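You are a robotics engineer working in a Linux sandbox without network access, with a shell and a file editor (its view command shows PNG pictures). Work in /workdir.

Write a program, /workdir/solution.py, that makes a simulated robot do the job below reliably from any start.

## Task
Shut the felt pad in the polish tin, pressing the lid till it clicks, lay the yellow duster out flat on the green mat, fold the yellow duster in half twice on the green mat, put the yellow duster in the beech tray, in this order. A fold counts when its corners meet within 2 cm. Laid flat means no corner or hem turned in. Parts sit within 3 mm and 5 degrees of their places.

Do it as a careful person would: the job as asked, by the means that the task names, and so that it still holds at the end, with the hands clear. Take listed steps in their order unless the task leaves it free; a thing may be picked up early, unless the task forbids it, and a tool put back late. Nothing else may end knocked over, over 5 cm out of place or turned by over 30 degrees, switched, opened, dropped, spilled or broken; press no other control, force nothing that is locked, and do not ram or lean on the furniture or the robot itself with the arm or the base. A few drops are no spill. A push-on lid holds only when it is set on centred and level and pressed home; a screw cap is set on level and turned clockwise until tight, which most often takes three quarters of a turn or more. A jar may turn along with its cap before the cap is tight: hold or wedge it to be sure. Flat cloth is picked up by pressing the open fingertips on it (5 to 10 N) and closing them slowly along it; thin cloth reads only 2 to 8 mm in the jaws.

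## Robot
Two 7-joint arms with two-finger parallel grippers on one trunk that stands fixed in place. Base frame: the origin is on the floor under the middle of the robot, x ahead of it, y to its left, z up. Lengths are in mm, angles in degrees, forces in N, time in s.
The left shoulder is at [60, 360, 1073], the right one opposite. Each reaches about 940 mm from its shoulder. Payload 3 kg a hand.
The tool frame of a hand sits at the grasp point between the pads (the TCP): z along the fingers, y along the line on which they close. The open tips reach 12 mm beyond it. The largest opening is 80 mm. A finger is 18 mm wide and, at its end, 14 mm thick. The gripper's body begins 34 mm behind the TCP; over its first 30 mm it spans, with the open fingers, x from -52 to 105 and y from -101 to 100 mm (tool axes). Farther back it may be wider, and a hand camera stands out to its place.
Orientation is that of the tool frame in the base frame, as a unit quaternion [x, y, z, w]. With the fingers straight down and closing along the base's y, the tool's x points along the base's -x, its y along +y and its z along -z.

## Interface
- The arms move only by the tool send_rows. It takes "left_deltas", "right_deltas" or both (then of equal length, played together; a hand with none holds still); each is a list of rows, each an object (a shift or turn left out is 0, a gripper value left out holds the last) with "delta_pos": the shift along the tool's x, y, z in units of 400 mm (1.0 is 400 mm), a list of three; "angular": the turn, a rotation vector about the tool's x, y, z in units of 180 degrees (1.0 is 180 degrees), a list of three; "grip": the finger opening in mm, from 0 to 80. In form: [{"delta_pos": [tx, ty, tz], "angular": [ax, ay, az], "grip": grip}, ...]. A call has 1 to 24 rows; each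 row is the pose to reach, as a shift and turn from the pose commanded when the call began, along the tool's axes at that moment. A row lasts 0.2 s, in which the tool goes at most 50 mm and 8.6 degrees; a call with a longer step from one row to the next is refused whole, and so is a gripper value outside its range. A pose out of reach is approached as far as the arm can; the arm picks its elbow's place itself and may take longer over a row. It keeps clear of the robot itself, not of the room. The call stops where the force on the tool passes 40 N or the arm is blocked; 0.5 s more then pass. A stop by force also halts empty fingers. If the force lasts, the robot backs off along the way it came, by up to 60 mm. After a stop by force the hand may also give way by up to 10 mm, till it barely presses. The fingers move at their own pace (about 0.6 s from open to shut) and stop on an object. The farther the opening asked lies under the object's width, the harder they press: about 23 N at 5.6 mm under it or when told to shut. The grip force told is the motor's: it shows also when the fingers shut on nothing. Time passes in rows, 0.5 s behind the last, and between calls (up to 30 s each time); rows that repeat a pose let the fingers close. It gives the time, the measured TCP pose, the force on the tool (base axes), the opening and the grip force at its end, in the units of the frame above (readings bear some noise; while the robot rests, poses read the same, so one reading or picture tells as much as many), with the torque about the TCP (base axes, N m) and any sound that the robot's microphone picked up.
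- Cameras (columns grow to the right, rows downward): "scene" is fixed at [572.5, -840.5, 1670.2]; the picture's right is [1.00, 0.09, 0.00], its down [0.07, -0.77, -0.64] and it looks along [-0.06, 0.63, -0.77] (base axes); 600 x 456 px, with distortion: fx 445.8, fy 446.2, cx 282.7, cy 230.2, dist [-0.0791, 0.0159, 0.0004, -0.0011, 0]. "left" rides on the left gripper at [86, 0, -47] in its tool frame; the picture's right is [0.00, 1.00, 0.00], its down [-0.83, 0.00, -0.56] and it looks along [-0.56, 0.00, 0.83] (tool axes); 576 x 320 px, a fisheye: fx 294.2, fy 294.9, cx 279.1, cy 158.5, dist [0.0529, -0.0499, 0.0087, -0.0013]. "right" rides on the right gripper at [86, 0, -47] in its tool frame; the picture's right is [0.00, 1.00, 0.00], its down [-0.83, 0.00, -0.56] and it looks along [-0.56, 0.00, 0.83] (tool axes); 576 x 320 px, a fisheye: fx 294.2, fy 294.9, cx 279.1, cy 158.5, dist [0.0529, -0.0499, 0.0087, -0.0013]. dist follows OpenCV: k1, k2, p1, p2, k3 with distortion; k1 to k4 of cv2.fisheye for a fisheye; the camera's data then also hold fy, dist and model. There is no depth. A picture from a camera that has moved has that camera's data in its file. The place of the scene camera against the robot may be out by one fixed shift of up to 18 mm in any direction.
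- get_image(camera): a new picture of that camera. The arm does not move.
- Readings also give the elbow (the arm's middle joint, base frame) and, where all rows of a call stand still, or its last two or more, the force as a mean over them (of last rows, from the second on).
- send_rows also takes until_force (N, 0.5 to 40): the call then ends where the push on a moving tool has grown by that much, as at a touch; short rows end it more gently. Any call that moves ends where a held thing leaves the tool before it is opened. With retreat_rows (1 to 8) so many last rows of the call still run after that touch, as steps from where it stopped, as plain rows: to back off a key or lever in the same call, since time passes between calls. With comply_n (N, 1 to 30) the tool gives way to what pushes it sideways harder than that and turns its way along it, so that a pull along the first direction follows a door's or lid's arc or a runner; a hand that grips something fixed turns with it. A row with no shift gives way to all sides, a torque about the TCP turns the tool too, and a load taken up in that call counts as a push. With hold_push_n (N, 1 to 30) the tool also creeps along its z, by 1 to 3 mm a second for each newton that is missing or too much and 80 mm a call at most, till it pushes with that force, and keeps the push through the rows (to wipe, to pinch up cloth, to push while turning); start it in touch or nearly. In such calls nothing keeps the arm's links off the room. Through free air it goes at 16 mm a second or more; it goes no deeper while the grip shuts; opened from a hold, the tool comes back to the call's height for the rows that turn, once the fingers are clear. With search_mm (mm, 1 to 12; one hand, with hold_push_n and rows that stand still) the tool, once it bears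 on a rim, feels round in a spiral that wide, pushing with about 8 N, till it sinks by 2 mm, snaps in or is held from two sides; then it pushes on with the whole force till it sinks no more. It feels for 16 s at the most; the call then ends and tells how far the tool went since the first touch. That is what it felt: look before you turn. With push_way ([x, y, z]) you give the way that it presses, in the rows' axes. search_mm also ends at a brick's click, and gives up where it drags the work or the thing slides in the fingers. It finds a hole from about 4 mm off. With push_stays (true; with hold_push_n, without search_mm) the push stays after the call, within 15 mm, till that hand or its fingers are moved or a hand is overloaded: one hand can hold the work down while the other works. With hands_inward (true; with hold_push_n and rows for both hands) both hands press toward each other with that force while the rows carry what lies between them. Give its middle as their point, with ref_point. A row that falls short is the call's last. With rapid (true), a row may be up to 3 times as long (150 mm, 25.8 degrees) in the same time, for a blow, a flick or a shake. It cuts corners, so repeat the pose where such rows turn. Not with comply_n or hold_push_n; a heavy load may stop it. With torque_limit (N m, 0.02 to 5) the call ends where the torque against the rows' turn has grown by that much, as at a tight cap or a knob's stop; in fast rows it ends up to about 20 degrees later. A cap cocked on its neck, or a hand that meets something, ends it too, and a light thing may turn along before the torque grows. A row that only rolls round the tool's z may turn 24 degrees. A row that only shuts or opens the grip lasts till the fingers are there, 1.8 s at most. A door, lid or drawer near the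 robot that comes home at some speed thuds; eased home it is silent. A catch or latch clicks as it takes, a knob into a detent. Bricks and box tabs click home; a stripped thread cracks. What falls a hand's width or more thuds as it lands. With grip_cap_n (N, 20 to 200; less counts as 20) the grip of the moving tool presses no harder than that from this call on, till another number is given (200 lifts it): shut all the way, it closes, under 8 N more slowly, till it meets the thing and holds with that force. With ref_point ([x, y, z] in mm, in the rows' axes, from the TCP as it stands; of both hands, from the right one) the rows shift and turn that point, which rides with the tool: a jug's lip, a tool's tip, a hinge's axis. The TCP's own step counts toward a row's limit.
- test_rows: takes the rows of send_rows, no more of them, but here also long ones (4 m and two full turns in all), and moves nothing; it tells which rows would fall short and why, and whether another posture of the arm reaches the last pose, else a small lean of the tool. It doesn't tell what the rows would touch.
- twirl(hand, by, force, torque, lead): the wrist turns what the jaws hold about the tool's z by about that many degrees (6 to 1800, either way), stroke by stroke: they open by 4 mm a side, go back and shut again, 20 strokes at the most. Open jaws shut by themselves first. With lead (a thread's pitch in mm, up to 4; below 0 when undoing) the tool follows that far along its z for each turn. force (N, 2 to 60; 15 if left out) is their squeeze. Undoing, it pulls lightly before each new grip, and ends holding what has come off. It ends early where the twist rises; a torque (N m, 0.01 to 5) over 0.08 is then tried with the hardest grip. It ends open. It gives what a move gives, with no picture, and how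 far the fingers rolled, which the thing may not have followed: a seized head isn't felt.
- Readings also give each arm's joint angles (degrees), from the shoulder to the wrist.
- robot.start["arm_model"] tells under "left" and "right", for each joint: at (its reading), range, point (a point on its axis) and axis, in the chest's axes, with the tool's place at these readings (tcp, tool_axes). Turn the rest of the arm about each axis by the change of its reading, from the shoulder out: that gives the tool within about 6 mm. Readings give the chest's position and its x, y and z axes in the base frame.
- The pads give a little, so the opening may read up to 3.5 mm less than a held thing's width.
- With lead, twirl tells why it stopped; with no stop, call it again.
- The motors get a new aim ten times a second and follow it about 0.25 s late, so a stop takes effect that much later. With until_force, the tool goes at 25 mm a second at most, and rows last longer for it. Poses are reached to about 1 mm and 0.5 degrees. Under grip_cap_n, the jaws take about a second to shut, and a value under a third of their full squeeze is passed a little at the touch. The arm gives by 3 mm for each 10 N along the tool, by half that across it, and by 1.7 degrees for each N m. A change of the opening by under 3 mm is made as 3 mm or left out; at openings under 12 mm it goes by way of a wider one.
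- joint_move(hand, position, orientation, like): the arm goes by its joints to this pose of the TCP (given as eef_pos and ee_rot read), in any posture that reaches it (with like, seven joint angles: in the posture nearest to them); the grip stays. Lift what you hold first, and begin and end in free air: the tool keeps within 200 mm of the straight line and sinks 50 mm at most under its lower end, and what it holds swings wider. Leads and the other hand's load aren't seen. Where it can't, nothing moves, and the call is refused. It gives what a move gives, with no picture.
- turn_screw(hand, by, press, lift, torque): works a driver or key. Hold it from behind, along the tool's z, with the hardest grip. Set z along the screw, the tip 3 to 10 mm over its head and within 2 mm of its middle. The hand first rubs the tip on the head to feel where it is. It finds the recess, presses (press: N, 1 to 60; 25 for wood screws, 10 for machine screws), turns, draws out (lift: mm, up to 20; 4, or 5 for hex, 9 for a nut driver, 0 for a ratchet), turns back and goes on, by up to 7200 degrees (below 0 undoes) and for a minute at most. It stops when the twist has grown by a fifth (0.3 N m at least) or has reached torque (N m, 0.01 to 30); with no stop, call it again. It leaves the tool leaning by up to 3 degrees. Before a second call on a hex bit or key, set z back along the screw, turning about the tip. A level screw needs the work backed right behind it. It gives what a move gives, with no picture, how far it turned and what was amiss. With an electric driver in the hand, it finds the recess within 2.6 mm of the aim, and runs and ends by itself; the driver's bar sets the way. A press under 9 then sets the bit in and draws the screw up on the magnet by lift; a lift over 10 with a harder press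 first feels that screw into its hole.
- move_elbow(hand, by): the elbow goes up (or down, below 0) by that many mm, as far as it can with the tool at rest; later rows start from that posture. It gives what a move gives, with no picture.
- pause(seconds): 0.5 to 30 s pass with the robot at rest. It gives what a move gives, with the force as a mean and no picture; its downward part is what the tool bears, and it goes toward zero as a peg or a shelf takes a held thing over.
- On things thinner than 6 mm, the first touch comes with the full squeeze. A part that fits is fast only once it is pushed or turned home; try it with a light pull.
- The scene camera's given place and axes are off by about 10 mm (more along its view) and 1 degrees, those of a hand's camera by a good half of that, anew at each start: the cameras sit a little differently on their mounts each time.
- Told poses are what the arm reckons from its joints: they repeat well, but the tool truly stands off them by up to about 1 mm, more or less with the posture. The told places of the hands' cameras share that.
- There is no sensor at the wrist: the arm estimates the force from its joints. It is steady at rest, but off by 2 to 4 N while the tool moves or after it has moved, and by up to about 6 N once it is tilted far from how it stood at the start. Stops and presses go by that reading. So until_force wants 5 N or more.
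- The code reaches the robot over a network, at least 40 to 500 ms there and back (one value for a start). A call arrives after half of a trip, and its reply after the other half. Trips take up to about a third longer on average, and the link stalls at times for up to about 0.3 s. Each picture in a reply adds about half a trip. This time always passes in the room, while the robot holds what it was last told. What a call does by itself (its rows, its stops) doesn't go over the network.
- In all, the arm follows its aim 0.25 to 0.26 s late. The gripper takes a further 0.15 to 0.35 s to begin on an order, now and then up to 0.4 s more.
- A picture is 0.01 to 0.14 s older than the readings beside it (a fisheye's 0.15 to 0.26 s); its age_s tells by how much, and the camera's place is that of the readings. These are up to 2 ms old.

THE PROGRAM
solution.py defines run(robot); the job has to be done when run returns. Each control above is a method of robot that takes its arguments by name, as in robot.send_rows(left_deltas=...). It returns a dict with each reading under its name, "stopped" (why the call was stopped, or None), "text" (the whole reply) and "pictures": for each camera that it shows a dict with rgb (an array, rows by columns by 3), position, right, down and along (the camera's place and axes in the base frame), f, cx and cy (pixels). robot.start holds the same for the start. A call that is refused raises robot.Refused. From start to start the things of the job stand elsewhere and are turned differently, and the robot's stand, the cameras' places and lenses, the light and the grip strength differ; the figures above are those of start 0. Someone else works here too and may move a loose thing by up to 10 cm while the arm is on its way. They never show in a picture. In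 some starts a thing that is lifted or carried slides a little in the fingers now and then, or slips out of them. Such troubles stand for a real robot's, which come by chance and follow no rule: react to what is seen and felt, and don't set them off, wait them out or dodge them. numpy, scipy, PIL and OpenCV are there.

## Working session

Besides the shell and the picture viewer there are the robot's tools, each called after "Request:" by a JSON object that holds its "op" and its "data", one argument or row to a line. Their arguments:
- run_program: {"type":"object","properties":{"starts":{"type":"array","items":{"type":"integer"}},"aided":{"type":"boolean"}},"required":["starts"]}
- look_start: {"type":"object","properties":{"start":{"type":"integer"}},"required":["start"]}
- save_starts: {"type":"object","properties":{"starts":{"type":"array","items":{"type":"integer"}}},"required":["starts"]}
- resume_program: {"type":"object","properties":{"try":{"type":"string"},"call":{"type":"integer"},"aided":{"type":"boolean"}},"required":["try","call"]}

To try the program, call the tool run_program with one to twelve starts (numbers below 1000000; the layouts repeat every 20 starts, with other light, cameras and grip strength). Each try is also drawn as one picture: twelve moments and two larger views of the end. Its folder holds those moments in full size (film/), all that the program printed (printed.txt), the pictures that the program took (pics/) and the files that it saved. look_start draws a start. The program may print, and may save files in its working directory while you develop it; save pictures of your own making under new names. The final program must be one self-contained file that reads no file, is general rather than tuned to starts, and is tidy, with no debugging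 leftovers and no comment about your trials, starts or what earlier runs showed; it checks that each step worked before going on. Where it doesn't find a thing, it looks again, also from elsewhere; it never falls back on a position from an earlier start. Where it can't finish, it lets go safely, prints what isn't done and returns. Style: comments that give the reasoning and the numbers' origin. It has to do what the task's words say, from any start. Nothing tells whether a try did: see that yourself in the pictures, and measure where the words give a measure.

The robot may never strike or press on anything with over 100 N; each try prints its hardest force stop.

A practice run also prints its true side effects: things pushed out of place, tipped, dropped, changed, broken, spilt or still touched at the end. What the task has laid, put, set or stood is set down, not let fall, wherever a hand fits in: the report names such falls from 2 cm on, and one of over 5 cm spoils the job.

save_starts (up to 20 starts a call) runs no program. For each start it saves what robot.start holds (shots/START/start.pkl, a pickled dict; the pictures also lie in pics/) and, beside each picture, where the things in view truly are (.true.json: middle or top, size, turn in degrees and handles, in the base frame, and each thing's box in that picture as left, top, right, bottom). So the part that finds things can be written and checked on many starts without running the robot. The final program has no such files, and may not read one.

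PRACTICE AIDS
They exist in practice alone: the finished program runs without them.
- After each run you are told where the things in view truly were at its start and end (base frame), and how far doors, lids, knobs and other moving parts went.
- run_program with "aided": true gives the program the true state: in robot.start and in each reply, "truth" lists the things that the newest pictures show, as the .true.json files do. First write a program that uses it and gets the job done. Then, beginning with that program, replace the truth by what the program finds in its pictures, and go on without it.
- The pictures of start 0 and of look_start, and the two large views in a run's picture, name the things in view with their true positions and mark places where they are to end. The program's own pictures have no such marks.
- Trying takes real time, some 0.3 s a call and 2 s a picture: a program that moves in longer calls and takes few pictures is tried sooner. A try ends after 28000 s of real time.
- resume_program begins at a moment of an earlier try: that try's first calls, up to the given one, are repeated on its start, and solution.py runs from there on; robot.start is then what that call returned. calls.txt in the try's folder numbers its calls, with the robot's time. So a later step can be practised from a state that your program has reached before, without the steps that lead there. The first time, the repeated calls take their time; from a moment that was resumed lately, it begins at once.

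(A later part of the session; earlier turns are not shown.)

```bash
cd /workdir; sed -n 1,420p fin/d_job.py
```

```text
# ---------------------------------------------------------------- planning

class Grasp(NamedTuple):
    """How a round thing is taken: height of the TCP above the bench, jaw opening before, grip force."""
    high: float
    opening: float
    force: float


# The pad is held by its upper edge so that it hangs into the tin while the tips stay above the rim.
# The lid is held with the tips 4 mm above its skirt's edge.
GRASPS = {'pad': Grasp(22.5, 56, 20), 'lid': Grasp(16, 74, 40), 'tin': Grasp(34, 74, 40)}
CARRY = BENCH + 78                 # a held pad passes 15 mm over the tin's rim, and has not far to fall


def plan_grasp(place, grasp, lean, others, tray, yaw_now, spare):
    """The reachable aim at a round thing that keeps fingers and palm clearest of its neighbours, or None."""
    fingers = [(x, side * (grasp.opening / 2 + y), TIP) for x in (-9, 9) for y in (0, FINGER) for side in (-1, 1)]
    palm = [(x, y, -34) for x in (-52, 0, 52, 105) for y in (-100, -50, 0, 50, 100)]
    choices = []
    for yaw in bearing(place - shoulder('right')) + np.arange(20, 201, 10):      # within the last joint's range
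        aim = Aim(place + (BENCH + grasp.high) * Z, yaw, pitch=lean)
        if spare_reach('right', aim) > spare:
            room = min(min([max(tray.gap(p), p[2] - BENCH - TRAY_HIGH)] +
                           [max(length(flat(p) - other) - LID_RADIUS, p[2] - BENCH - high) for other, high in others])
                       for p in aim.at + aim.turn().apply(fingers + palm))
            choices.append((abs(yaw - yaw_now) / 100 - min(room, 8), aim))
    return min(choices, key=lambda choice: choice[0], default=(None, None))[1]


def tray_at(x, y, angle):
    return Box((x, y), angle, TRAY_SIDE, TRAY_SIDE)


def right_of(tray, limit):
    """Poses of the tray that lie just to the right of y = limit."""
    return [tray_at(tray.centre[0] + forward, limit - tray_at(0, 0, angle).corners()[:, 1].max(), angle)
            for angle in (tray.angle, tray.angle / 2, 0) for forward in range(-30, 201, 10)]


def plan_tray_route(tray, ends, tin):
    """The stops of the shortest way, straight or round a corner, to slide the tray past the tin to one of the ends, or None."""
    routes = []
    for end in ends:
        for route in ([end], [tray_at(end.centre[0], tray.centre[1], end.angle), end],
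                      [tray_at(tray.centre[0], end.centre[1], tray.angle), end]):
            legs = list(zip([tray] + route, route))
            gap = min(a.toward(b, share).gap(tin) - LID_RADIUS for a, b in legs for share in np.linspace(0.1, 1, 10))
            cost = sum(length(b.centre - a.centre) + abs(b.angle - a.angle) + 30 for a, b in legs)
            if gap > 8:
                routes.append((cost + 20 * max(0, 20 - gap), route))
    return min(routes, key=lambda route: route[0], default=(None, None))[1]


def is_flat(outline, leeway):
    """With 3 mm of leeway the duster is taut and square. Even with 9 mm, a hem turned in by 15 mm shortens a side too much."""
    corners = corners_of(outline)
    sides = np.linalg.norm(corners - np.roll(corners, 1, axis=0), axis=1)
    diagonals = np.linalg.norm(corners[:2] - corners[2:], axis=1)
    return sides.min() > CLOTH - 4 - leeway and diagonals.min() > CLOTH * 2 ** 0.5 - 2 - leeway \
        and np.ptp(diagonals) < 5 + leeway and area(outline) > 0.95 * CLOTH ** 2


def is_even(outline, half):
    """Whether the corners of a fold meet. A side whose ends miss by 20 mm is 10 mm longer than `half`."""
    box = Box.around(outline)
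    along, across = np.array([box.along, box.across]) @ (outline - box.centre).T
    return all(abs(np.ptp(along[side * across > box.wide / 2 - 30]) - half) < 10 for side in (-1, 1))


def upright(hand, at, turned=0.0, grip=None):
    """Fingers straight down and closing along x, with the camera on the outer side, away from the other hand."""
    return Aim(at, turned - 90 * SIDE[hand], grip=grip)


def other(hand):
    return HANDS[hand == 'left']


# ---------------------------------------------------------------- the job

ON_CLOTH = BENCH + TIP + 3         # TCP height at which upright fingertips just meet the cloth


class Job:
    def __init__(self, robot):
        self.arms = Arms(robot)
        self.white, self.mount = {}, dict.fromkeys(HANDS, np.zeros(6))
        self.mat = self.edge = self.tray = self.lane = self.hem_line = self.outline = None
        self.places = {}           # where the pad, the lid and the tin were last seen
        self.held = self.width = None      # the aim at which the round thing in the right hand was taken, and its reading
        self.tray_moves, self.tray_way_home, self.tin_home = [], [], None

    # ------------------------------------------------------------ looking

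    def look(self, hand):
        shot = self.arms.shot(hand)
        if hand not in self.white:
            self.white[hand] = bench_white(shot['rgb'])
        return Picture(shot, self.white[hand], self.mount[hand])

    def view(self, hand, aim):
        """A picture from the aim, or from as near to it as the arm gets."""
        aim = within_reach(hand, aim)
        self.stand_aside(other(hand), aim.at)
        self.arms.fly(hand, aim, 10)
        return self.look(hand)

    def stand_aside(self, hand, place):
        """Keep a hand out of the way, and out of the picture, of the other one when that goes to the place."""
        if SIDE[hand] * (self.arms.pose(hand).at - place)[1] < 370:
            self.arms.fly(hand, Aim(np.array([480, place[1] + 400 * SIDE[hand], BENCH + 270]), -60 * SIDE[hand]), 20)

    def search(self, what, hand, aims, finder):
        """Look from one place after another until the finder has the thing."""
        for aim in aims:
            found = finder(self.view(hand, aim))
            if found is not None:
                return found
        raise Unfinished(f'{what} is nowhere to be seen')

    def overhead(self, place, yaw, pitch=20):
        """From 370 mm up and pitched by 20 degrees, a camera sees 195 mm to either side of the TCP past the fingers."""
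        return [Aim(flat(place) + [dx, dy, BENCH + 370], yaw + turn, pitch=pitch, grip=80)
                for dx, dy, turn in ((0, 0, 0), (0, -70, 0), (0, 70, 0), (-70, 0, -np.sign(yaw) * 60), (70, 0, 0))]

    def survey(self):
        """Find the mat, calibrate both cameras on it, and find the bench's near edge."""
        for shift in (0, 100 * Y, -100 * X - 100 * Y):
            self.arms.move({hand: Aim(np.array([560, 280 * SIDE[hand], BENCH + 390]) + shift, 0, pitch=30, grip=80)
                            for hand in HANDS}, within=20)
            pictures = [(hand, self.look(hand)) for hand in HANDS]
            mat = find_mat([picture for _, picture in pictures], 550 * X, 450)
            if mat is None:
                continue
            for hand in HANDS:
                for forward, high, yaw, pitch in ((0, 300, 80, 20), (170, 160, 0, 20), (-130, 160, 0, 20),
                                                  (-150, 150, -90, 10), (0, 370, -90, 20)):
                    aim = Aim(mat.centre + [forward, 0, BENCH + high], yaw * SIDE[hand], pitch=pitch)
                    pictures.append((hand, self.view(hand, aim)))
            mount, self.mat, miss = calibrate(pictures, mat)
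            self.edge = find_bench_edge([picture for _, picture in pictures], self.mat)
            if miss < 0.6 and self.edge is not None:
                self.mount = mount
                return
        raise Unfinished('the mat and the edge of the bench could not be made out')

    def see_tray(self):
        near = self.tray.centre if self.tray else self.mat.centre + [-50, -280, 0]
        self.tray = self.search('the tray', 'right', self.overhead(near, 0), lambda picture: find_tray(picture, near))
        return self.tray

    def see_board(self):
        near = self.mat.centre + [40, 240, 0]
        return self.search('the board', 'left', self.overhead(near, -90), lambda picture: find_board(picture, near))

    def see_duster(self, near, high=2.0):
        """The whole outline of the duster, seen by whichever hand gets above it."""
        for _ in range(4):
            # Near the trunk the arms are cramped, and the pictures are wide enough along x.
            spot = np.array([max(near[0], self.mat.centre[0] - 60), near[1], 0])
            hand = 'left' if spare_reach('left', self.overhead(spot, -90)[0]) > 25 else 'right'

            def finder(picture):
                outline = find_duster(picture, near, high)
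                return None if outline is None else (outline, picture)
            outline, picture = self.search('the duster', hand, self.overhead(spot, -90 * SIDE[hand]), finder)
            near = Box.around(outline).centre
            if picture.in_plain_view(near + (outline - near) * 1.04 + (BENCH + high) * Z):
                break
        self.outline = outline
        return outline

    # ------------------------------------------------------------ the tin

    def seek(self, name):
        """Find a round thing anywhere on the right part of the bench."""
        aims = [Aim(self.mat.centre + [dx, dy, BENCH + 340], yaw, pitch=10)
                for dx, dy, yaw in ((110, -320, 0), (150, -330, 90), (150, -150, 45), (-30, -300, 0))]
        self.places[name.split()[-1]] = self.search(
            f'the {name}', 'right', aims, lambda picture: find_round(picture, name, self.mat.centre + [150, -300, 0], 340))

    def grasp_at(self, key, place, grasp, lean, spare=12):
        others = [(spot, SHUT_HIGH if name == 'tin' else PAD_HIGH) for name, spot in self.places.items() if name != key]
        return plan_grasp(place, grasp, lean, others, self.tray, self.arms.pose('right').yaw, spare)

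    def travel(self, aim):
        """To a place among the small things, at a height that clears them all."""
        self.arms.rise('right', CARRY)
        self.arms.move({'right': aim._replace(at=flat(aim.at) + CARRY * Z)}, step=30)

    def close_look(self, aim):
        """From 40 mm behind the place, it shows in the middle of the picture and clear of what the hand holds."""
        self.travel(within_reach('right', aim._replace(at=flat(aim.at) + 40 * heading(aim.yaw) + CARRY * Z)))
        return self.look('right')

    def approach(self, name, grasp, target=None):
        """The aim at a round thing, once a close look finds it where it was last seen. It may get moved meanwhile.

        Far things need the hand to lean outward, and what is taken with a lean is level only at that lean."""
        key = name.split()[-1]
        for _ in range(6):
            leans = [self.held.pitch] if self.held else (0, 10, 20, 30)
            plans = (self.grasp_at(key, self.places[key], grasp, lean) for lean in leans
                     if target is None or self.grasp_at(key, target, grasp, lean))
            aim = next(filter(None, plans), None)
            if aim is None:
                raise Unfinished(f'the {name} is out of reach')
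            found = find_round(self.close_look(aim), name, self.places[key], 120)
            if found is None:
                self.seek(name)
                continue
            moved, self.places[key] = length(found - self.places[key]), found
            if moved < 6:
                return aim._replace(at=found + aim.at[2] * Z)
        raise Unfinished(f'the {name} does not stay in one place')

    def take(self, name, target):
        """Take hold of a round thing, in a way that also reaches the target."""
        grasp = GRASPS[name.split()[-1]]
        self.arms.grip(['right'], grasp.opening)
        aim = self.approach(name, grasp, target)
        self.travel(aim)
        self.arms.move({'right': aim.shifted(32 * Z)}, within=0.8)
        if self.arms.feel({'right': aim}, 10):
            raise Unfinished(f'a finger landed on the {name}')
        self.arms.grip(['right'], 0, grasp.force)
        if abs(self.arms.opening('right') + 1.5 - 2 * ROUND[name].radius) > 5:      # the pads give a little
            raise Unfinished(f'the {name} is not in the jaws')
        self.held, self.width = aim, self.arms.opening('right')

    def holds(self):
        return self.held is not None and self.arms.opening('right') > self.width - 4

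    def bring(self, name, aim):
        """Carry what is held to above the aim, and make sure that it has not slipped out."""
        self.travel(aim)
        if not self.holds():
            raise Unfinished(f'the {name} slipped from the hand')

    def release(self):
        self.held = None
        self.arms.grip(['right'], min(80, self.arms.opening('right') + 16))
        self.arms.rise('right', CARRY)

    def set_down(self, aim):
        self.travel(aim)
        self.arms.move({'right': aim.shifted(36 * Z)})         # there may be a tin hanging from a lid
        self.arms.feel({'right': aim.shifted(-2 * Z)})
        self.release()

    def free_right_hand(self):
        """What is still held goes back to where it was taken."""
        if self.holds():
            self.set_down(self.held)
        else:
            self.release()

    def draw_closer(self, key):
        """A thing at the very end of the arm's reach is gripped by its near half, leaning steeply, and slid nearer."""
        place, grasp = self.places[key], Grasp(19, GRASPS[key].opening + 6, 20)      # the tips' lowest edge 4 mm over the bench
        out = unit(place - shoulder('right'))
        aim = next(filter(None, (self.grasp_at(key, place - short * out, grasp, 44, -3) for short in range(0, 17, 2))), None)
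        if aim is None:
            raise Unfinished(f'the {key} is out of reach')
        self.arms.grip(['right'], grasp.opening)
        self.travel(aim)
        self.arms.feel({'right': aim}, 10)
        self.arms.grip(['right'], 0, grasp.force)
        self.arms.move({'right': aim.shifted(-45 * out)}, step=10)
        self.places[key] = place - 45 * out
        self.release()

    def start_over(self):
        self.free_right_hand()
        for key, place in self.places.items():
            if self.grasp_at(key, place, GRASPS['lid'], 30) is None:
                self.draw_closer(key)

    def persist(self, step, tidy, tries=4):
        """Try a step again after what went wrong has been tidied up."""
        for attempt in range(tries):
            try:
                return step()
            except Unfinished as trouble:
                if attempt == tries - 1:
                    raise
                print(f'Trying again: {trouble}.')
                tidy()

    def put_pad_in_tin(self):
        self.see_tray()
        for name in ('empty tin', 'pad', 'lid'):
            self.seek(name)
        self.persist(self.try_pad, self.start_over)
        del self.places['pad']

    def try_pad(self):
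        self.take('pad', self.places['tin'])
        aim = self.approach('empty tin', Grasp(TIN_HIGH + TIP, 40, 0))
        # The jaws are wider than the mouth: stop with the tips' lowest edge 2 mm over the rim, 11 mm above the wax.
        aim = aim.shifted((2 + TIP * (np.cos(np.radians(aim.pitch)) - 1) + 9 * np.sin(np.radians(aim.pitch))) * Z)
        self.bring('pad', aim)
        self.arms.move({'right': aim.shifted(16 * Z)}, within=0.8)
        bumped = self.arms.feel({'right': aim}, 8)
        centre, share = fit_rings(self.look('right'), self.places['tin'], TIN_WALL)
        if bumped and self.arms.pose('right').at[2] > aim.at[2] + 4 or share < 0.4 or length(centre - flat(aim.at)) > 4:
            raise Unfinished('the pad does not hang in the tin')
        self.release()
        if find_round(self.close_look(aim), 'filled tin', centre, 40) is None:
            raise Unfinished('the pad is not in the tin')

    def shut_tin(self):
        self.persist(self.try_lid, self.start_over)
        del self.places['lid']

    def try_lid(self):
        self.take('lid', self.places['tin'])
        aim = self.approach('filled tin', GRASPS['lid']._replace(high=GRASPS['lid'].high + SHUT_HIGH - LID_HIGH))
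        self.bring('lid', aim)
        self.arms.move({'right': aim.shifted(17 * Z)}, within=0.5)           # the lid goes 11 mm over the neck
        if not self.arms.feel({'right': aim.shifted(-8 * Z)}, 6):
            raise Unfinished('the lid met no tin')
        heard = str(self.arms.state.get('heard'))
        pose = self.arms.pose('right')
        self.arms.play([{'right': pose}] * 10, hold_push_n=28, push_way=list(pose.turn().inv().apply(-Z)))
        heard += str(self.arms.state.get('heard'))
        if 'snap' not in heard and 'click' not in heard:
            raise Unfinished('the lid did not click')
        self.release()
        found = find_round(self.close_look(aim), 'shut tin', self.places['tin'], 40)
        if found is None:
            raise Unfinished('the lid is not on the tin')
        self.places['tin'] = found

    # ------------------------------------------------------------ making room

    def carry_tin(self, place):
        def step():
            self.take('shut tin', place)
            self.set_down(self.grasp_at('tin', place, GRASPS['tin'], self.held.pitch))
            self.places['tin'] = place
        self.persist(step, self.start_over)

    def slide_tray(self, route):
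        """By its left wall, without lifting it."""
        def on_wall(tray, high=23):
            return Aim(tray.centre + (TRAY_SIDE - TRAY_WALL) / 2 * tray.across + (BENCH + high) * Z, tray.angle)

        def step():
            tray = self.see_tray()
            self.stand_aside('left', on_wall(route[-1]).at)
            self.arms.move({'right': on_wall(tray, 100)._replace(grip=26)}, {'right': on_wall(tray, 45)}, within=1.5)
            if self.arms.feel({'right': on_wall(tray)}, 10):
                raise Unfinished('a finger landed on the tray')
            self.arms.grip(['right'], 0)
            if self.arms.opening('right') < 3:
                raise Unfinished("the tray's wall is not in the jaws")
            self.arms.move(*({'right': on_wall(stop)} for stop in route), step=20, turn=4)
            self.tray = route[-1]
            self.release()
            if length(self.see_tray().centre - route[-1].centre) > 12:
                raise Unfinished('the tray did not follow the hand')
        self.persist(step, self.release, 3)

    def plan_tray_moves(self, home, tin):
        """Routes of the tray out of the lane, from there to where both hands reach into it, and home again, or None.

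        That berth is 32 mm to the right of the folded duster. It keeps 37 mm from the bench's edge, where the camera
        of a hand that hooks the duster comes down low; nearer than x = 470 the right elbow would fold up fully."""
        berths = [tray_at(max(self.edge + 155, 470) + forward, self.hem_line - 230, 0) for forward in (30, 20, 10, 0)]
        berth = next((berth for berth in berths if berth.gap(tin) > LID_RADIUS + 15), berths[-1])
        limit = self.lane[1] - 190
        out = plan_tray_route(home, right_of(home, limit), tin) if home.corners()[:, 1].max() > limit + 3 else []
        if out is None:
            return None
        over, back = (plan_tray_route(start, [berth], tin) for start in (([home] + out)[-1], home))
        return over and back and (out, over, back[-2::-1] + [home])

    def make_room(self):
        """Board and tray overlap the mat. Choose a lane for the duster between them and clear its right side.

        The duster sweeps 175 mm to either side of the lane. Within these bounds of the lane it lies wholly
        on the mat, and the board need never be pushed by more than the 5 cm that are allowed."""
        board = self.see_board()
        self.lane = self.mat.centre + np.clip(board.corners()[:, 1].min() - self.mat.centre[1] - 175, -30, 15) * Y
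        # A wrist gets stuck within 230 mm of its shoulder, so hems are hooked as near the robot's middle as lane and mat allow.
        self.hem_line = np.clip(20, self.lane[1] - 25, min(self.lane[1] + 85, self.mat.centre[1] + 115))
        tray, tin = self.see_tray(), self.places['tin']
        swept = Box(self.lane, 0, 350, 330)
        for spot in [tin] + [tin + far * heading(way) for far in range(20, 201, 20) for way in (-90, -45, 0)]:
            clear = swept.gap(spot) > LID_RADIUS and (spot is tin or (
                tray.gap(spot) > 60 and self.grasp_at('tin', spot, GRASPS['tin'], 0) and spot[1] > self.mat.centre[1] - 460))
            moves = clear and self.plan_tray_moves(tray, spot)
            if moves:
                break
        else:
            raise Unfinished('there is no room for the duster')
        out, *self.tray_moves = moves
        if spot is not tin:
            self.tin_home = tin
            self.carry_tin(spot)
        if out:
            self.tray_way_home = out[-2::-1] + [tray]
            self.slide_tray(out)

    def put_back(self):
        if self.tray_way_home:
            route, self.tray_way_home = self.tray_way_home, []
            self.slide_tray(route)
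        if self.tin_home is not None:
            place, self.tin_home = self.tin_home, None
            self.carry_tin(place)

    def push_board(self):
        """Nudge the board's nearer end out of the lane with shut fingers. It mostly turns, so its middle moves little."""
        board = self.see_board()
        need = self.lane[1] + 175 - board.corners()[:, 1].min()
        if need > 5:
            along = -np.sign(board.angle) * (140 if abs(board.angle) > 8 else 60)
```

```bash
cd /workdir; sed -n 420,760p fin/d_job.py
```

```text
            along = -np.sign(board.angle) * (140 if abs(board.angle) > 8 else 60)
            spot = board.centre - BOARD[1] / 2 * board.across + along * board.along + (BENCH + TIP + 7) * Z
            start = Aim(spot - 30 * board.across, board.angle - 180, pitch=20, grip=0)     # leaning, to reach a far end
            # The corner moves a sixth more than the spot that is pushed.
            end = start._replace(at=spot + (0.85 * need - FINGER) * board.across)
            self.arms.move({'left': start.shifted(90 * Z)}, {'left': start})
            self.arms.move({'left': end}, step=10)
            self.arms.move({'left': end.shifted(-10 * board.across)}, {'left': end.shifted(100 * Z - 10 * board.across)})

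    # ------------------------------------------------------------ handling cloth

    def land(self, aims):
        """Set the fingertips on the cloth."""
        for hand in set(HANDS) - set(aims):
            self.stand_aside(hand, aims[other(hand)].at)
        self.arms.move({hand: aim.shifted(110 * Z) for hand, aim in aims.items()},
                       {hand: aim.shifted(30 * Z) for hand, aim in aims.items()}, within=2)
        self.arms.move(aims, step=10, within=5)

    def press(self, hands, force, *stages, step=25.0, grips=(None,) * 3):
        """Press with that force: first on the spot, through the given openings, then along the level stages."""
        poses = {hand: self.arms.pose(hand) for hand in hands}
        rows = [{hand: pose._replace(grip=grip) for hand, pose in poses.items()} for grip in grips]
        level = [{hand: aim._replace(at=flat(aim.at) + poses[hand].at[2] * Z) for hand, aim in stage.items()} for stage in stages]
        if level:
            rows += self.arms.rows(level, step, 7.5)
        self.arms.play(rows[:24], hold_push_n=force)
        if len(rows) > 24:
            self.press(hands, force, stages[-1], step=step, grips=(None,))

    def slide(self, hand, start, *ends):
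        """Two fingertips pressed on the cloth drag it along, and turn it, without creasing it."""
        self.land({hand: start})
        for end in ends:
            self.press([hand], 5, {hand: end})
        self.arms.lift([hand], 60)

    def pinch(self, aims):
        """Gather a ridge under each hand. Returns whether both hold cloth; if not, they leave it."""
        self.land(aims)
        self.press(aims, 7, grips=(None, None, None, 0))
        self.arms.play([{hand: self.arms.pose(hand).shifted(2 * Z)._replace(grip=0) for hand in aims}] * 2)
        if min(map(self.arms.opening, aims)) > 1:
            return True
        self.press(aims, 6, grips=(None, max(aim.grip for aim in aims.values()), None))
        self.arms.lift(aims, 60)
        return False

    def spread(self, hands):
        """Opening under pressure flattens the pinched ridges."""
        self.press(hands, 6, grips=(0,) * 6 + (46, 46))
        self.arms.lift(hands, 50)

    def hem_aim(self, hand, x, y, high, roll, grip):
        """A hand that holds hems beside the other one; a positive roll points its fingers away from the robot.

        The wrists lean apart by 20 degrees in all for the hands to fit side by side; the more cramped one leans less."""
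        lean = 10.2 + SIDE[hand] * (1.8 - np.clip(self.hem_line / 10, -4, 4))
        return upright(hand, np.array([x, y, BENCH + high]), grip=grip)._replace(roll=roll * SIDE[hand], pitch=-lean)

    def hook(self, ys, layers):
        """Lift all layers by their hems, which jut out over the bench's edge; a pinch from above gets the top one only.

        The fingers lean by 20 degrees toward the bench, as far as the arms go so near the trunk. The outer
        one dips under the overhang, comes up along the edge, and stays put while the inner one shuts on it.
        Returns whether all layers came along; if not, the hems are laid back."""
        def stage(x, z, opening=68, grip=None, roll=20):
            """The outer fingertip x inside the edge and z above the bench."""
            aims = {}
            for hand, y in ys.items():
                aim = self.hem_aim(hand, self.edge + x, y, z, roll, opening if grip is None else grip)
                aims[hand] = aim.shifted(aim.turn().apply([0, SIDE[hand] * opening / 2, -TIP]))
            return aims

        # The elbows swing out while the hands are well apart, and once more when they have come together.
        for place in ([170, 150, 260], [125, 40, 220]):
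            for hand, y in ys.items():
                ready = upright(hand, np.array([self.edge, y, BENCH]) + place * np.array([1, SIDE[hand], 1]))
                self.arms.fly(hand, ready, 20)
                self.arms.swing(hand, ready)
        self.arms.move(stage(45, 70))
        self.arms.move(stage(-29, 25), stage(-29, -12), step=20, within=1)
        self.arms.move(stage(-3.5, -12), step=4, within=5)
        self.arms.move(stage(3, 4), stage(9, 11), step=3, within=5)
        self.arms.play([stage(9, 11, opening) for opening in np.linspace(68, 13, 11)] + [stage(9, 11, 4, 0)] * 3, grip_cap_n=40)
        self.arms.grip(HANDS, 0)
        lifting = [stage(9, 11, 4, 0), stage(28, 48, 4, 0), stage(92, 100, 4, 0, 10)]
        if min(map(self.arms.opening, ys)) > 0.9 * layers:         # a layer reads a little over 1 mm
            self.arms.move(*lifting, step=12, within=10)
            # One layer that is doubled reads like two, but the missed one then still lies at the edge, in view of
            # the lifted hands. The short packet of four layers hangs across that view.
            if layers > 2 or all(self.look(hand).shows('yellow', plane([self.edge + 12, y], 12, BENCH + 3, 2.0)).mean() < 0.15
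                                 for hand, y in ys.items()):
                return True
            self.arms.move(*lifting[::-1], step=12, within=5)
        self.arms.play([stage(9, 11, opening) for opening in np.linspace(13, 68, 11)])
        self.arms.move(stage(-20, 11), step=6, within=10)
        self.arms.move(stage(-20, 50), stage(45, 90), stage(110, 130, roll=0), within=10)
        return False

    def turn_duster(self, hand, turn, x, high):
        """Turn the folded duster anticlockwise where it has most room, then slide it to x on the line for hooking."""
        box, goal = Box.around(self.outline, -turn), np.array([x, self.hem_line, 0])
        pivot = np.array([box.centre[0], self.lane[1] - 8, 0])
        ahead = turn - 90                      # a half turn is shared between both ends of the wrist's range
        start = upright(hand, box.centre + (ON_CLOTH + high - 3) * Z, box.angle + ahead, 80 if box.long > 200 else 60)
        self.slide(hand, start, start._replace(at=pivot), upright(hand, pivot, ahead), upright(hand, goal, ahead))
        self.see_duster(goal, high)

    def take_hems(self, loose, overhang, high):
        """Draw the folded duster over the bench's near edge and hook it. Its loose corners are on the side `loose`.

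        The hands hold 18 mm inside those corners, and as near the other side as leaves them room, 105 mm apart.
        Returns the hands' y, and how far it jutted out."""
        asides = {hand: SIDE[hand] * (58 if hand == loose else 47) for hand in HANDS}

        def ends():
            box = Box.around(self.outline)
            rim = self.outline - box.centre
            line = (rim @ box.along)[abs(rim @ box.across - asides[loose]) < 8]
            return box, line.min(), line.max()

        _, near, far = ends()
        span, slides = far - near, 0
        for _ in range(10):
            # A hem that droops looks shorter from above than it is; the far end then tells the truth.
            box, near, far = ends()
            jut = self.edge - box.centre[0] - min(near, far - span)
            # Slack in the cloth swallows small slides, so each further one has more leeway.
            if abs(jut - overhang) < 2 + slides and abs(box.centre[1] - self.hem_line) < 15 and abs(box.angle) < 2 + slides / 2:
                ys = {hand: box.centre[1] + aside for hand, aside in asides.items()}
                if self.hook(ys, 2 if span > 0.75 * CLOTH else 4):
                    return ys, jut
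                place, overhang, slides = box.centre, min(overhang + 3, 22), 0
            else:
                # Pulled by its leading part, the cloth stays taut and its layers together.
                lead = np.sign(jut - overhang) * max(0, box.long / 2 - 95)
                start = upright('left', box.centre + lead * box.along + (ON_CLOTH + high - 3) * Z, box.angle, 80 if box.long > 200 else 60)
                place, slides = np.array([box.centre[0] + jut - overhang, self.hem_line, 0]), slides + 1
                self.slide('left', start, upright('left', place + lead * X))
            self.see_duster(place, high)
        raise Unfinished('all layers of the duster could not be hooked')

    # ------------------------------------------------------------ the duster

    def fetch_duster(self):
        """The duster lies in a Z-shaped pleat along the board. Drag it onto the mat and turn it across the lane."""
        board = self.see_board()
        strip = Box.around(self.see_duster(board.centre + 50 * Y, BOARD_HIGH + 2))
        # Both fingertips, 47 mm from the TCP, are to bear on the board, and on the pleat where it has three layers.
        spots = [(abs(along) + 3 * abs(across - 12), strip.centre + along * strip.along + across * strip.across)
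                 for along in range(-110, 111, 5) for across in range(-15, 21, 5)]
        spots = [(cost + 20 * max(0, 10 + max(board.gap(spot + end * strip.along) for end in (-47, 47))), spot) for cost, spot in spots]
        spot = min(spots, key=lambda choice: choice[0])[1]
        self.land({'left': upright('left', spot + (ON_CLOTH + BOARD_HIGH + 1) * Z, strip.angle, 80)})
        brink = upright('left', spot - (BOARD[1] / 2 + 22 + (spot - board.centre) @ board.across) * board.across, board.angle)
        self.press(['left'], 5, {'left': brink})
        self.arms.move({'left': brink.shifted((ON_CLOTH + 2) * Z)}, step=5, within=5)
        self.press(['left'], 5, {'left': brink.shifted(-60 * board.across)})
        self.press(['left'], 5, {'left': upright('left', self.lane + [(spot - strip.centre) @ strip.along, -30, 0])})
        self.arms.lift(['left'], 60)
        strip = Box.around(self.see_duster(self.lane, 6))
        if self.mat.gap(strip.centre) > -60:
            raise Unfinished('the duster did not come off the board')
        self.push_board()

        # The pleat's upper hem faces left. A quarter turn makes it face away from the robot, with the lower
        # hem, which runs 9.5 degrees off the outline, square to the lane at the mat's near side.
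        goal = self.lane - 140 * X
        for attempt in range(3):
            if attempt and length(strip.centre - goal) < 10 and abs(strip.angle + 99.5) < 3:
                break
            halfway = [] if attempt else [upright('left', self.lane, (strip.angle - 99.5) / 2).shifted(-12 * X)]
            self.slide('left', upright('left', strip.centre + 12 * strip.across + (ON_CLOTH + 1) * Z, strip.angle, 80),
                       *halfway, upright('left', goal + 12 * X, -99.5))
            strip = Box.around(self.see_duster(goal, 6), -100)
        return strip

    def lay_flat(self):
        strip = self.fetch_duster()
        # Places on the pleat are measured from the end of its lower hem, along that hem and across it.
        origin = strip.centre - 125 * strip.along - 51 * strip.across
        along, across = heading(strip.angle + 9.5), heading(strip.angle + 99.5)
        ends = {'left': (np.array([-8, 36]), np.array([27, 275])), 'right': (np.array([232, 24]), np.array([268, 270]))}

        def stage(share, high, roll=0, grip=0):
            places = {hand: start + (end - start) * share for hand, (start, end) in ends.items()}
            return {hand: upright(hand, origin + s * along + t * across + (ON_CLOTH + high) * Z, bearing(across), grip)
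                    ._replace(roll=roll * SIDE[hand]) for hand, (s, t) in places.items()}

        # Pinch the top layer 30 mm inside both ends of its hem, and carry that hem over in an arc.
        # The fingers come down pointing outward, and the hem with them, so that it does not land under the cloth.
        if not any(self.pinch(stage(0, 1, grip=38)) for _ in range(3)):
            raise Unfinished('the top layer of the duster could not be pinched')
        self.arms.move(stage(0.12, 75), stage(0.5, 115, 10), stage(0.85, 80, 25), stage(1.04, 35, 32), step=30, within=10)
        self.arms.move(stage(1.03, 10, 32), stage(1.02, 8, 0), step=8, turn=5, within=8)
        self.spread(HANDS)
        self.smooth()

    def smooth(self):
        """Shut fingertips draw opposite corners to their places on the mat, one diagonal after the other.

        They aim 4 mm too far, and slip by that once the diagonal is taut. What is turned in is only dragged along by
        this, so every third time a corner is combed out instead: one that looks blunt or, later, the one most out of place."""
        square = Box(self.lane, 0, CLOTH + 6, CLOTH + 6).corners()
        for stroke in range(20):
            outline = self.see_duster(self.lane)
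            corners, blunt = corners_of(outline), blunt_corners(outline)
            if not blunt and is_flat(outline, np.clip(stroke, 3, 9)) and max(map(self.mat.gap, corners)) < -2:
                return
            if stroke % 3 == 2 and (blunt or stroke > 6):
                self.comb_out(Box.around(outline), blunt[0] if blunt else np.argmax(np.linalg.norm(square - corners, axis=1)))
                continue
            ends = {'left': 3, 'right': 1} if stroke % 2 else {'left': 2, 'right': 0}
            way = unit(corners[ends['left']] - corners[ends['right']])
            aims = {hand: upright(hand, corners[end] - 32 * SIDE[hand] * way + ON_CLOTH * Z, grip=0) for hand, end in ends.items()}
            self.land(aims)
            self.press(HANDS, 5, {hand: aims[hand].shifted(square[end] - corners[end]) for hand, end in ends.items()}, step=4)
            self.arms.lift(HANDS, 60)
        raise Unfinished('the duster does not lie flat')

    def comb_out(self, box, end):
        """Lifted by a ridge that points at it, a corner that is turned in hangs down. Trailed over the mat, it turns outward."""
        corner = box.corners()[end]
        hand, inward = 'left' if end >= 2 else 'right', unit(box.centre - corner)
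        for depth in (44, 38, 52):
            aim = upright(hand, corner + depth * inward + (ON_CLOTH - 1) * Z, wrap(bearing(inward) + 90, 180), 36)
            if self.pinch({hand: aim}):
                self.arms.move(*({hand: aim._replace(grip=0).shifted(far * inward + high * Z)}
                                 for far, high in ((5, 42), (15, 22), (60, 5))), step=5, within=8)
                self.spread([hand])
                return

    def fold_once(self):
        """Lifted by its middle line the duster hangs in two equal halves. Laid down in a drag, they stay so."""
        for _ in range(3):
            corners = corners_of(self.see_duster(self.lane))
            # The half that ends on top comes out 8 mm longer unless the pinch is 4 mm beyond the middle.
            middles = {'left': corners[2:].mean(axis=0) + 4 * X, 'right': corners[:2].mean(axis=0) + 4 * X}
            way = unit(middles['left'] - middles['right'])
            if self.pinch({hand: upright(hand, middle - 22 * SIDE[hand] * way + (ON_CLOTH - 1) * Z, bearing(way) - 90, 44)
                           for hand, middle in middles.items()}):
                break
        else:
            raise Unfinished('the middle of the duster could not be pinched')
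        half = length(middles['left'] - middles['right']) / 2 - 22

        def stage(x, high, grip=0):
            return {hand: upright(hand, self.lane + [x, half * SIDE[hand], BENCH + high], grip=grip) for hand in HANDS}

        far = next(x for x in range(175, 0, -5) if all(spare_reach(*item) > 8 for item in stage(x, 175).items()))
        self.arms.move(stage((corners.mean(axis=0) - self.lane)[0], 190), stage(far, 175), step=25, within=10)
        if min(map(self.arms.opening, HANDS)) < 0.8:
            raise Unfinished('the duster slipped from a hand')
        self.arms.move(stage(80, 132), stage(-45, 35), stage(-75, 20), step=20, within=10)
        self.arms.move(stage(-80, 22, 30), stage(-85, 30, 30), stage(-90, 70, 30), step=10, within=10)
        if not is_even(self.see_duster(self.lane, 4), CLOTH / 2 + 1):
            raise Unfinished('the corners of the first fold do not meet')

    def fold_twice(self):
        """Turn the half-folded duster end on to the robot, hook both layers of its near end and carry them over."""
        self.turn_duster('left', 90, Box.around(self.outline).centre[0], 4)
        ys, jut = self.take_hems('left', 14, 4)        # a fingertip's thickness; two layers that jut out much farther droop
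        _, far_folded, far_open, _ = corners_of(self.outline)
        far = (far_open[0] + far_folded[0]) / 2
        skew = far_open[1] - 10 - ys['left']           # the loose corners stand 10 mm out from the left hand's line

        def stage(x, high, roll, grip=0):
            return {hand: self.hem_aim(hand, x, y + 2.5 * SIDE[hand] + skew, high, roll, grip) for hand, y in ys.items()}

        # The fingers roll over with the hems, which then end 17 mm beyond the TCP and as much again as they jutted out.
        end = far - 17 - jut
        self.arms.move(stage(far - 160, 120, 0), stage(far - 90, 100, -10),
                       stage(end - 8, 55, -20), stage(end, 30, -20), step=20, within=2)
        self.arms.move(stage(end + 7, 32, -20, 20), stage(end + 22, 45, -20, 30), stage(end + 35, 90, -15, 30), step=10, within=10)
        # The outer layer's way round the others makes an even packet 5 mm longer than half the duster.
        if not is_even(self.see_duster(np.array([far - CLOTH / 4, self.hem_line, 0]), 6), CLOTH / 2 + 5):
            raise Unfinished('the corners of the second fold do not meet')

    def put_in_tray(self):
        """Hook the packet by both ends of its four hems, so that no corner can droop, and lay it into the tray in a drag."""
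        self.turn_duster('right', 180, self.edge + 130, 6)
        over, self.tray_way_home = self.tray_moves
        self.slide_tray(over)
        ys, _ = self.take_hems('right', 18, 6)         # 4 mm more than before, for the shortest of the four layers
        tray, middle = self.tray, Box.around(self.outline).centre[1]

        def stage(x, y, high, roll=0, grip=0):
            """The middle of the hems at x and y, and so high above the bench."""
            return {hand: self.hem_aim(hand, x, y + ys[hand] - middle + 1.5 * SIDE[hand], high, roll, grip) for hand in HANDS}

        x, y, _ = tray.centre
        self.arms.move(stage(self.edge + 100, middle, 160), stage(self.edge + 130, middle, 210), stage(x + 95, y, 210), step=20, within=10)
        if min(map(self.arms.opening, HANDS)) < 1:
            raise Unfinished('the duster slipped from a hand')
        # The fold touches down just inside the far wall. The slope is gentle enough to keep the layers taut.
        self.arms.move(stage(x + 95, y, 162), stage(x + 62, y, 140), stage(x + 16, y, 95, 10),
                       stage(x - 25, y, 50, 20), stage(x - 47, y, 30, 20), step=12, within=10)
        self.arms.move(stage(x - 52, y, 34, 20, 24), stage(x - 62, y, 50, 20, 34), stage(x - 55, y, 80, 10, 34), step=10, within=10)
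        self.arms.move(stage(x + 40, y + 40, 160, 0, 34), step=20, within=20)
        packet = Box.around(self.see_duster(tray.centre, TRAY_FLOOR + 6))
        if max(abs(packet.long - CLOTH / 2), abs(packet.wide - CLOTH / 2)) > 28 or max(map(tray.gap, packet.corners())) > 0:
            raise Unfinished('the duster does not lie folded within the tray')

    # ------------------------------------------------------------ ending

    def let_go(self):
        """Set down what is held, cloth included, and clear the hands."""
        if self.held:
            self.free_right_hand()
        holding = [hand for hand in HANDS if 0.8 < self.arms.opening(hand) < 10]
        if holding:
            self.arms.move({hand: self.arms.pose(hand).shifted(-max(0, self.arms.pose(hand).at[2] - BENCH - 45) * Z)
                            for hand in holding}, step=15, within=20)
        self.arms.grip(HANDS, 40)
        for hand in HANDS:
            self.arms.rise(hand, BENCH + 140)


def run(robot):
    job = Job(robot)
    steps = [('find the mat', job.survey), ('put the pad in the tin', job.put_pad_in_tin), ('shut the tin', job.shut_tin),
             ('clear the mat', job.make_room), ('lay the duster flat', job.lay_flat), ('fold it once', job.fold_once),
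             ('fold it again', job.fold_twice), ('put it in the tray', job.put_in_tray),
             ('put back what was moved aside', job.put_back)]
    for index, (_, step) in enumerate(steps):
        try:
            step()
        except (Unfinished, robot.Refused) as trouble:
            print(f'Stopped: {trouble}. Not done: ' + ', '.join(name for name, _ in steps[index:]) + '.')
            try:
                job.let_go()
                job.put_back()
            except (Unfinished, robot.Refused) as trouble:
                print(f'Could not tidy up: {trouble}.')
            return
    print('Done.')
```

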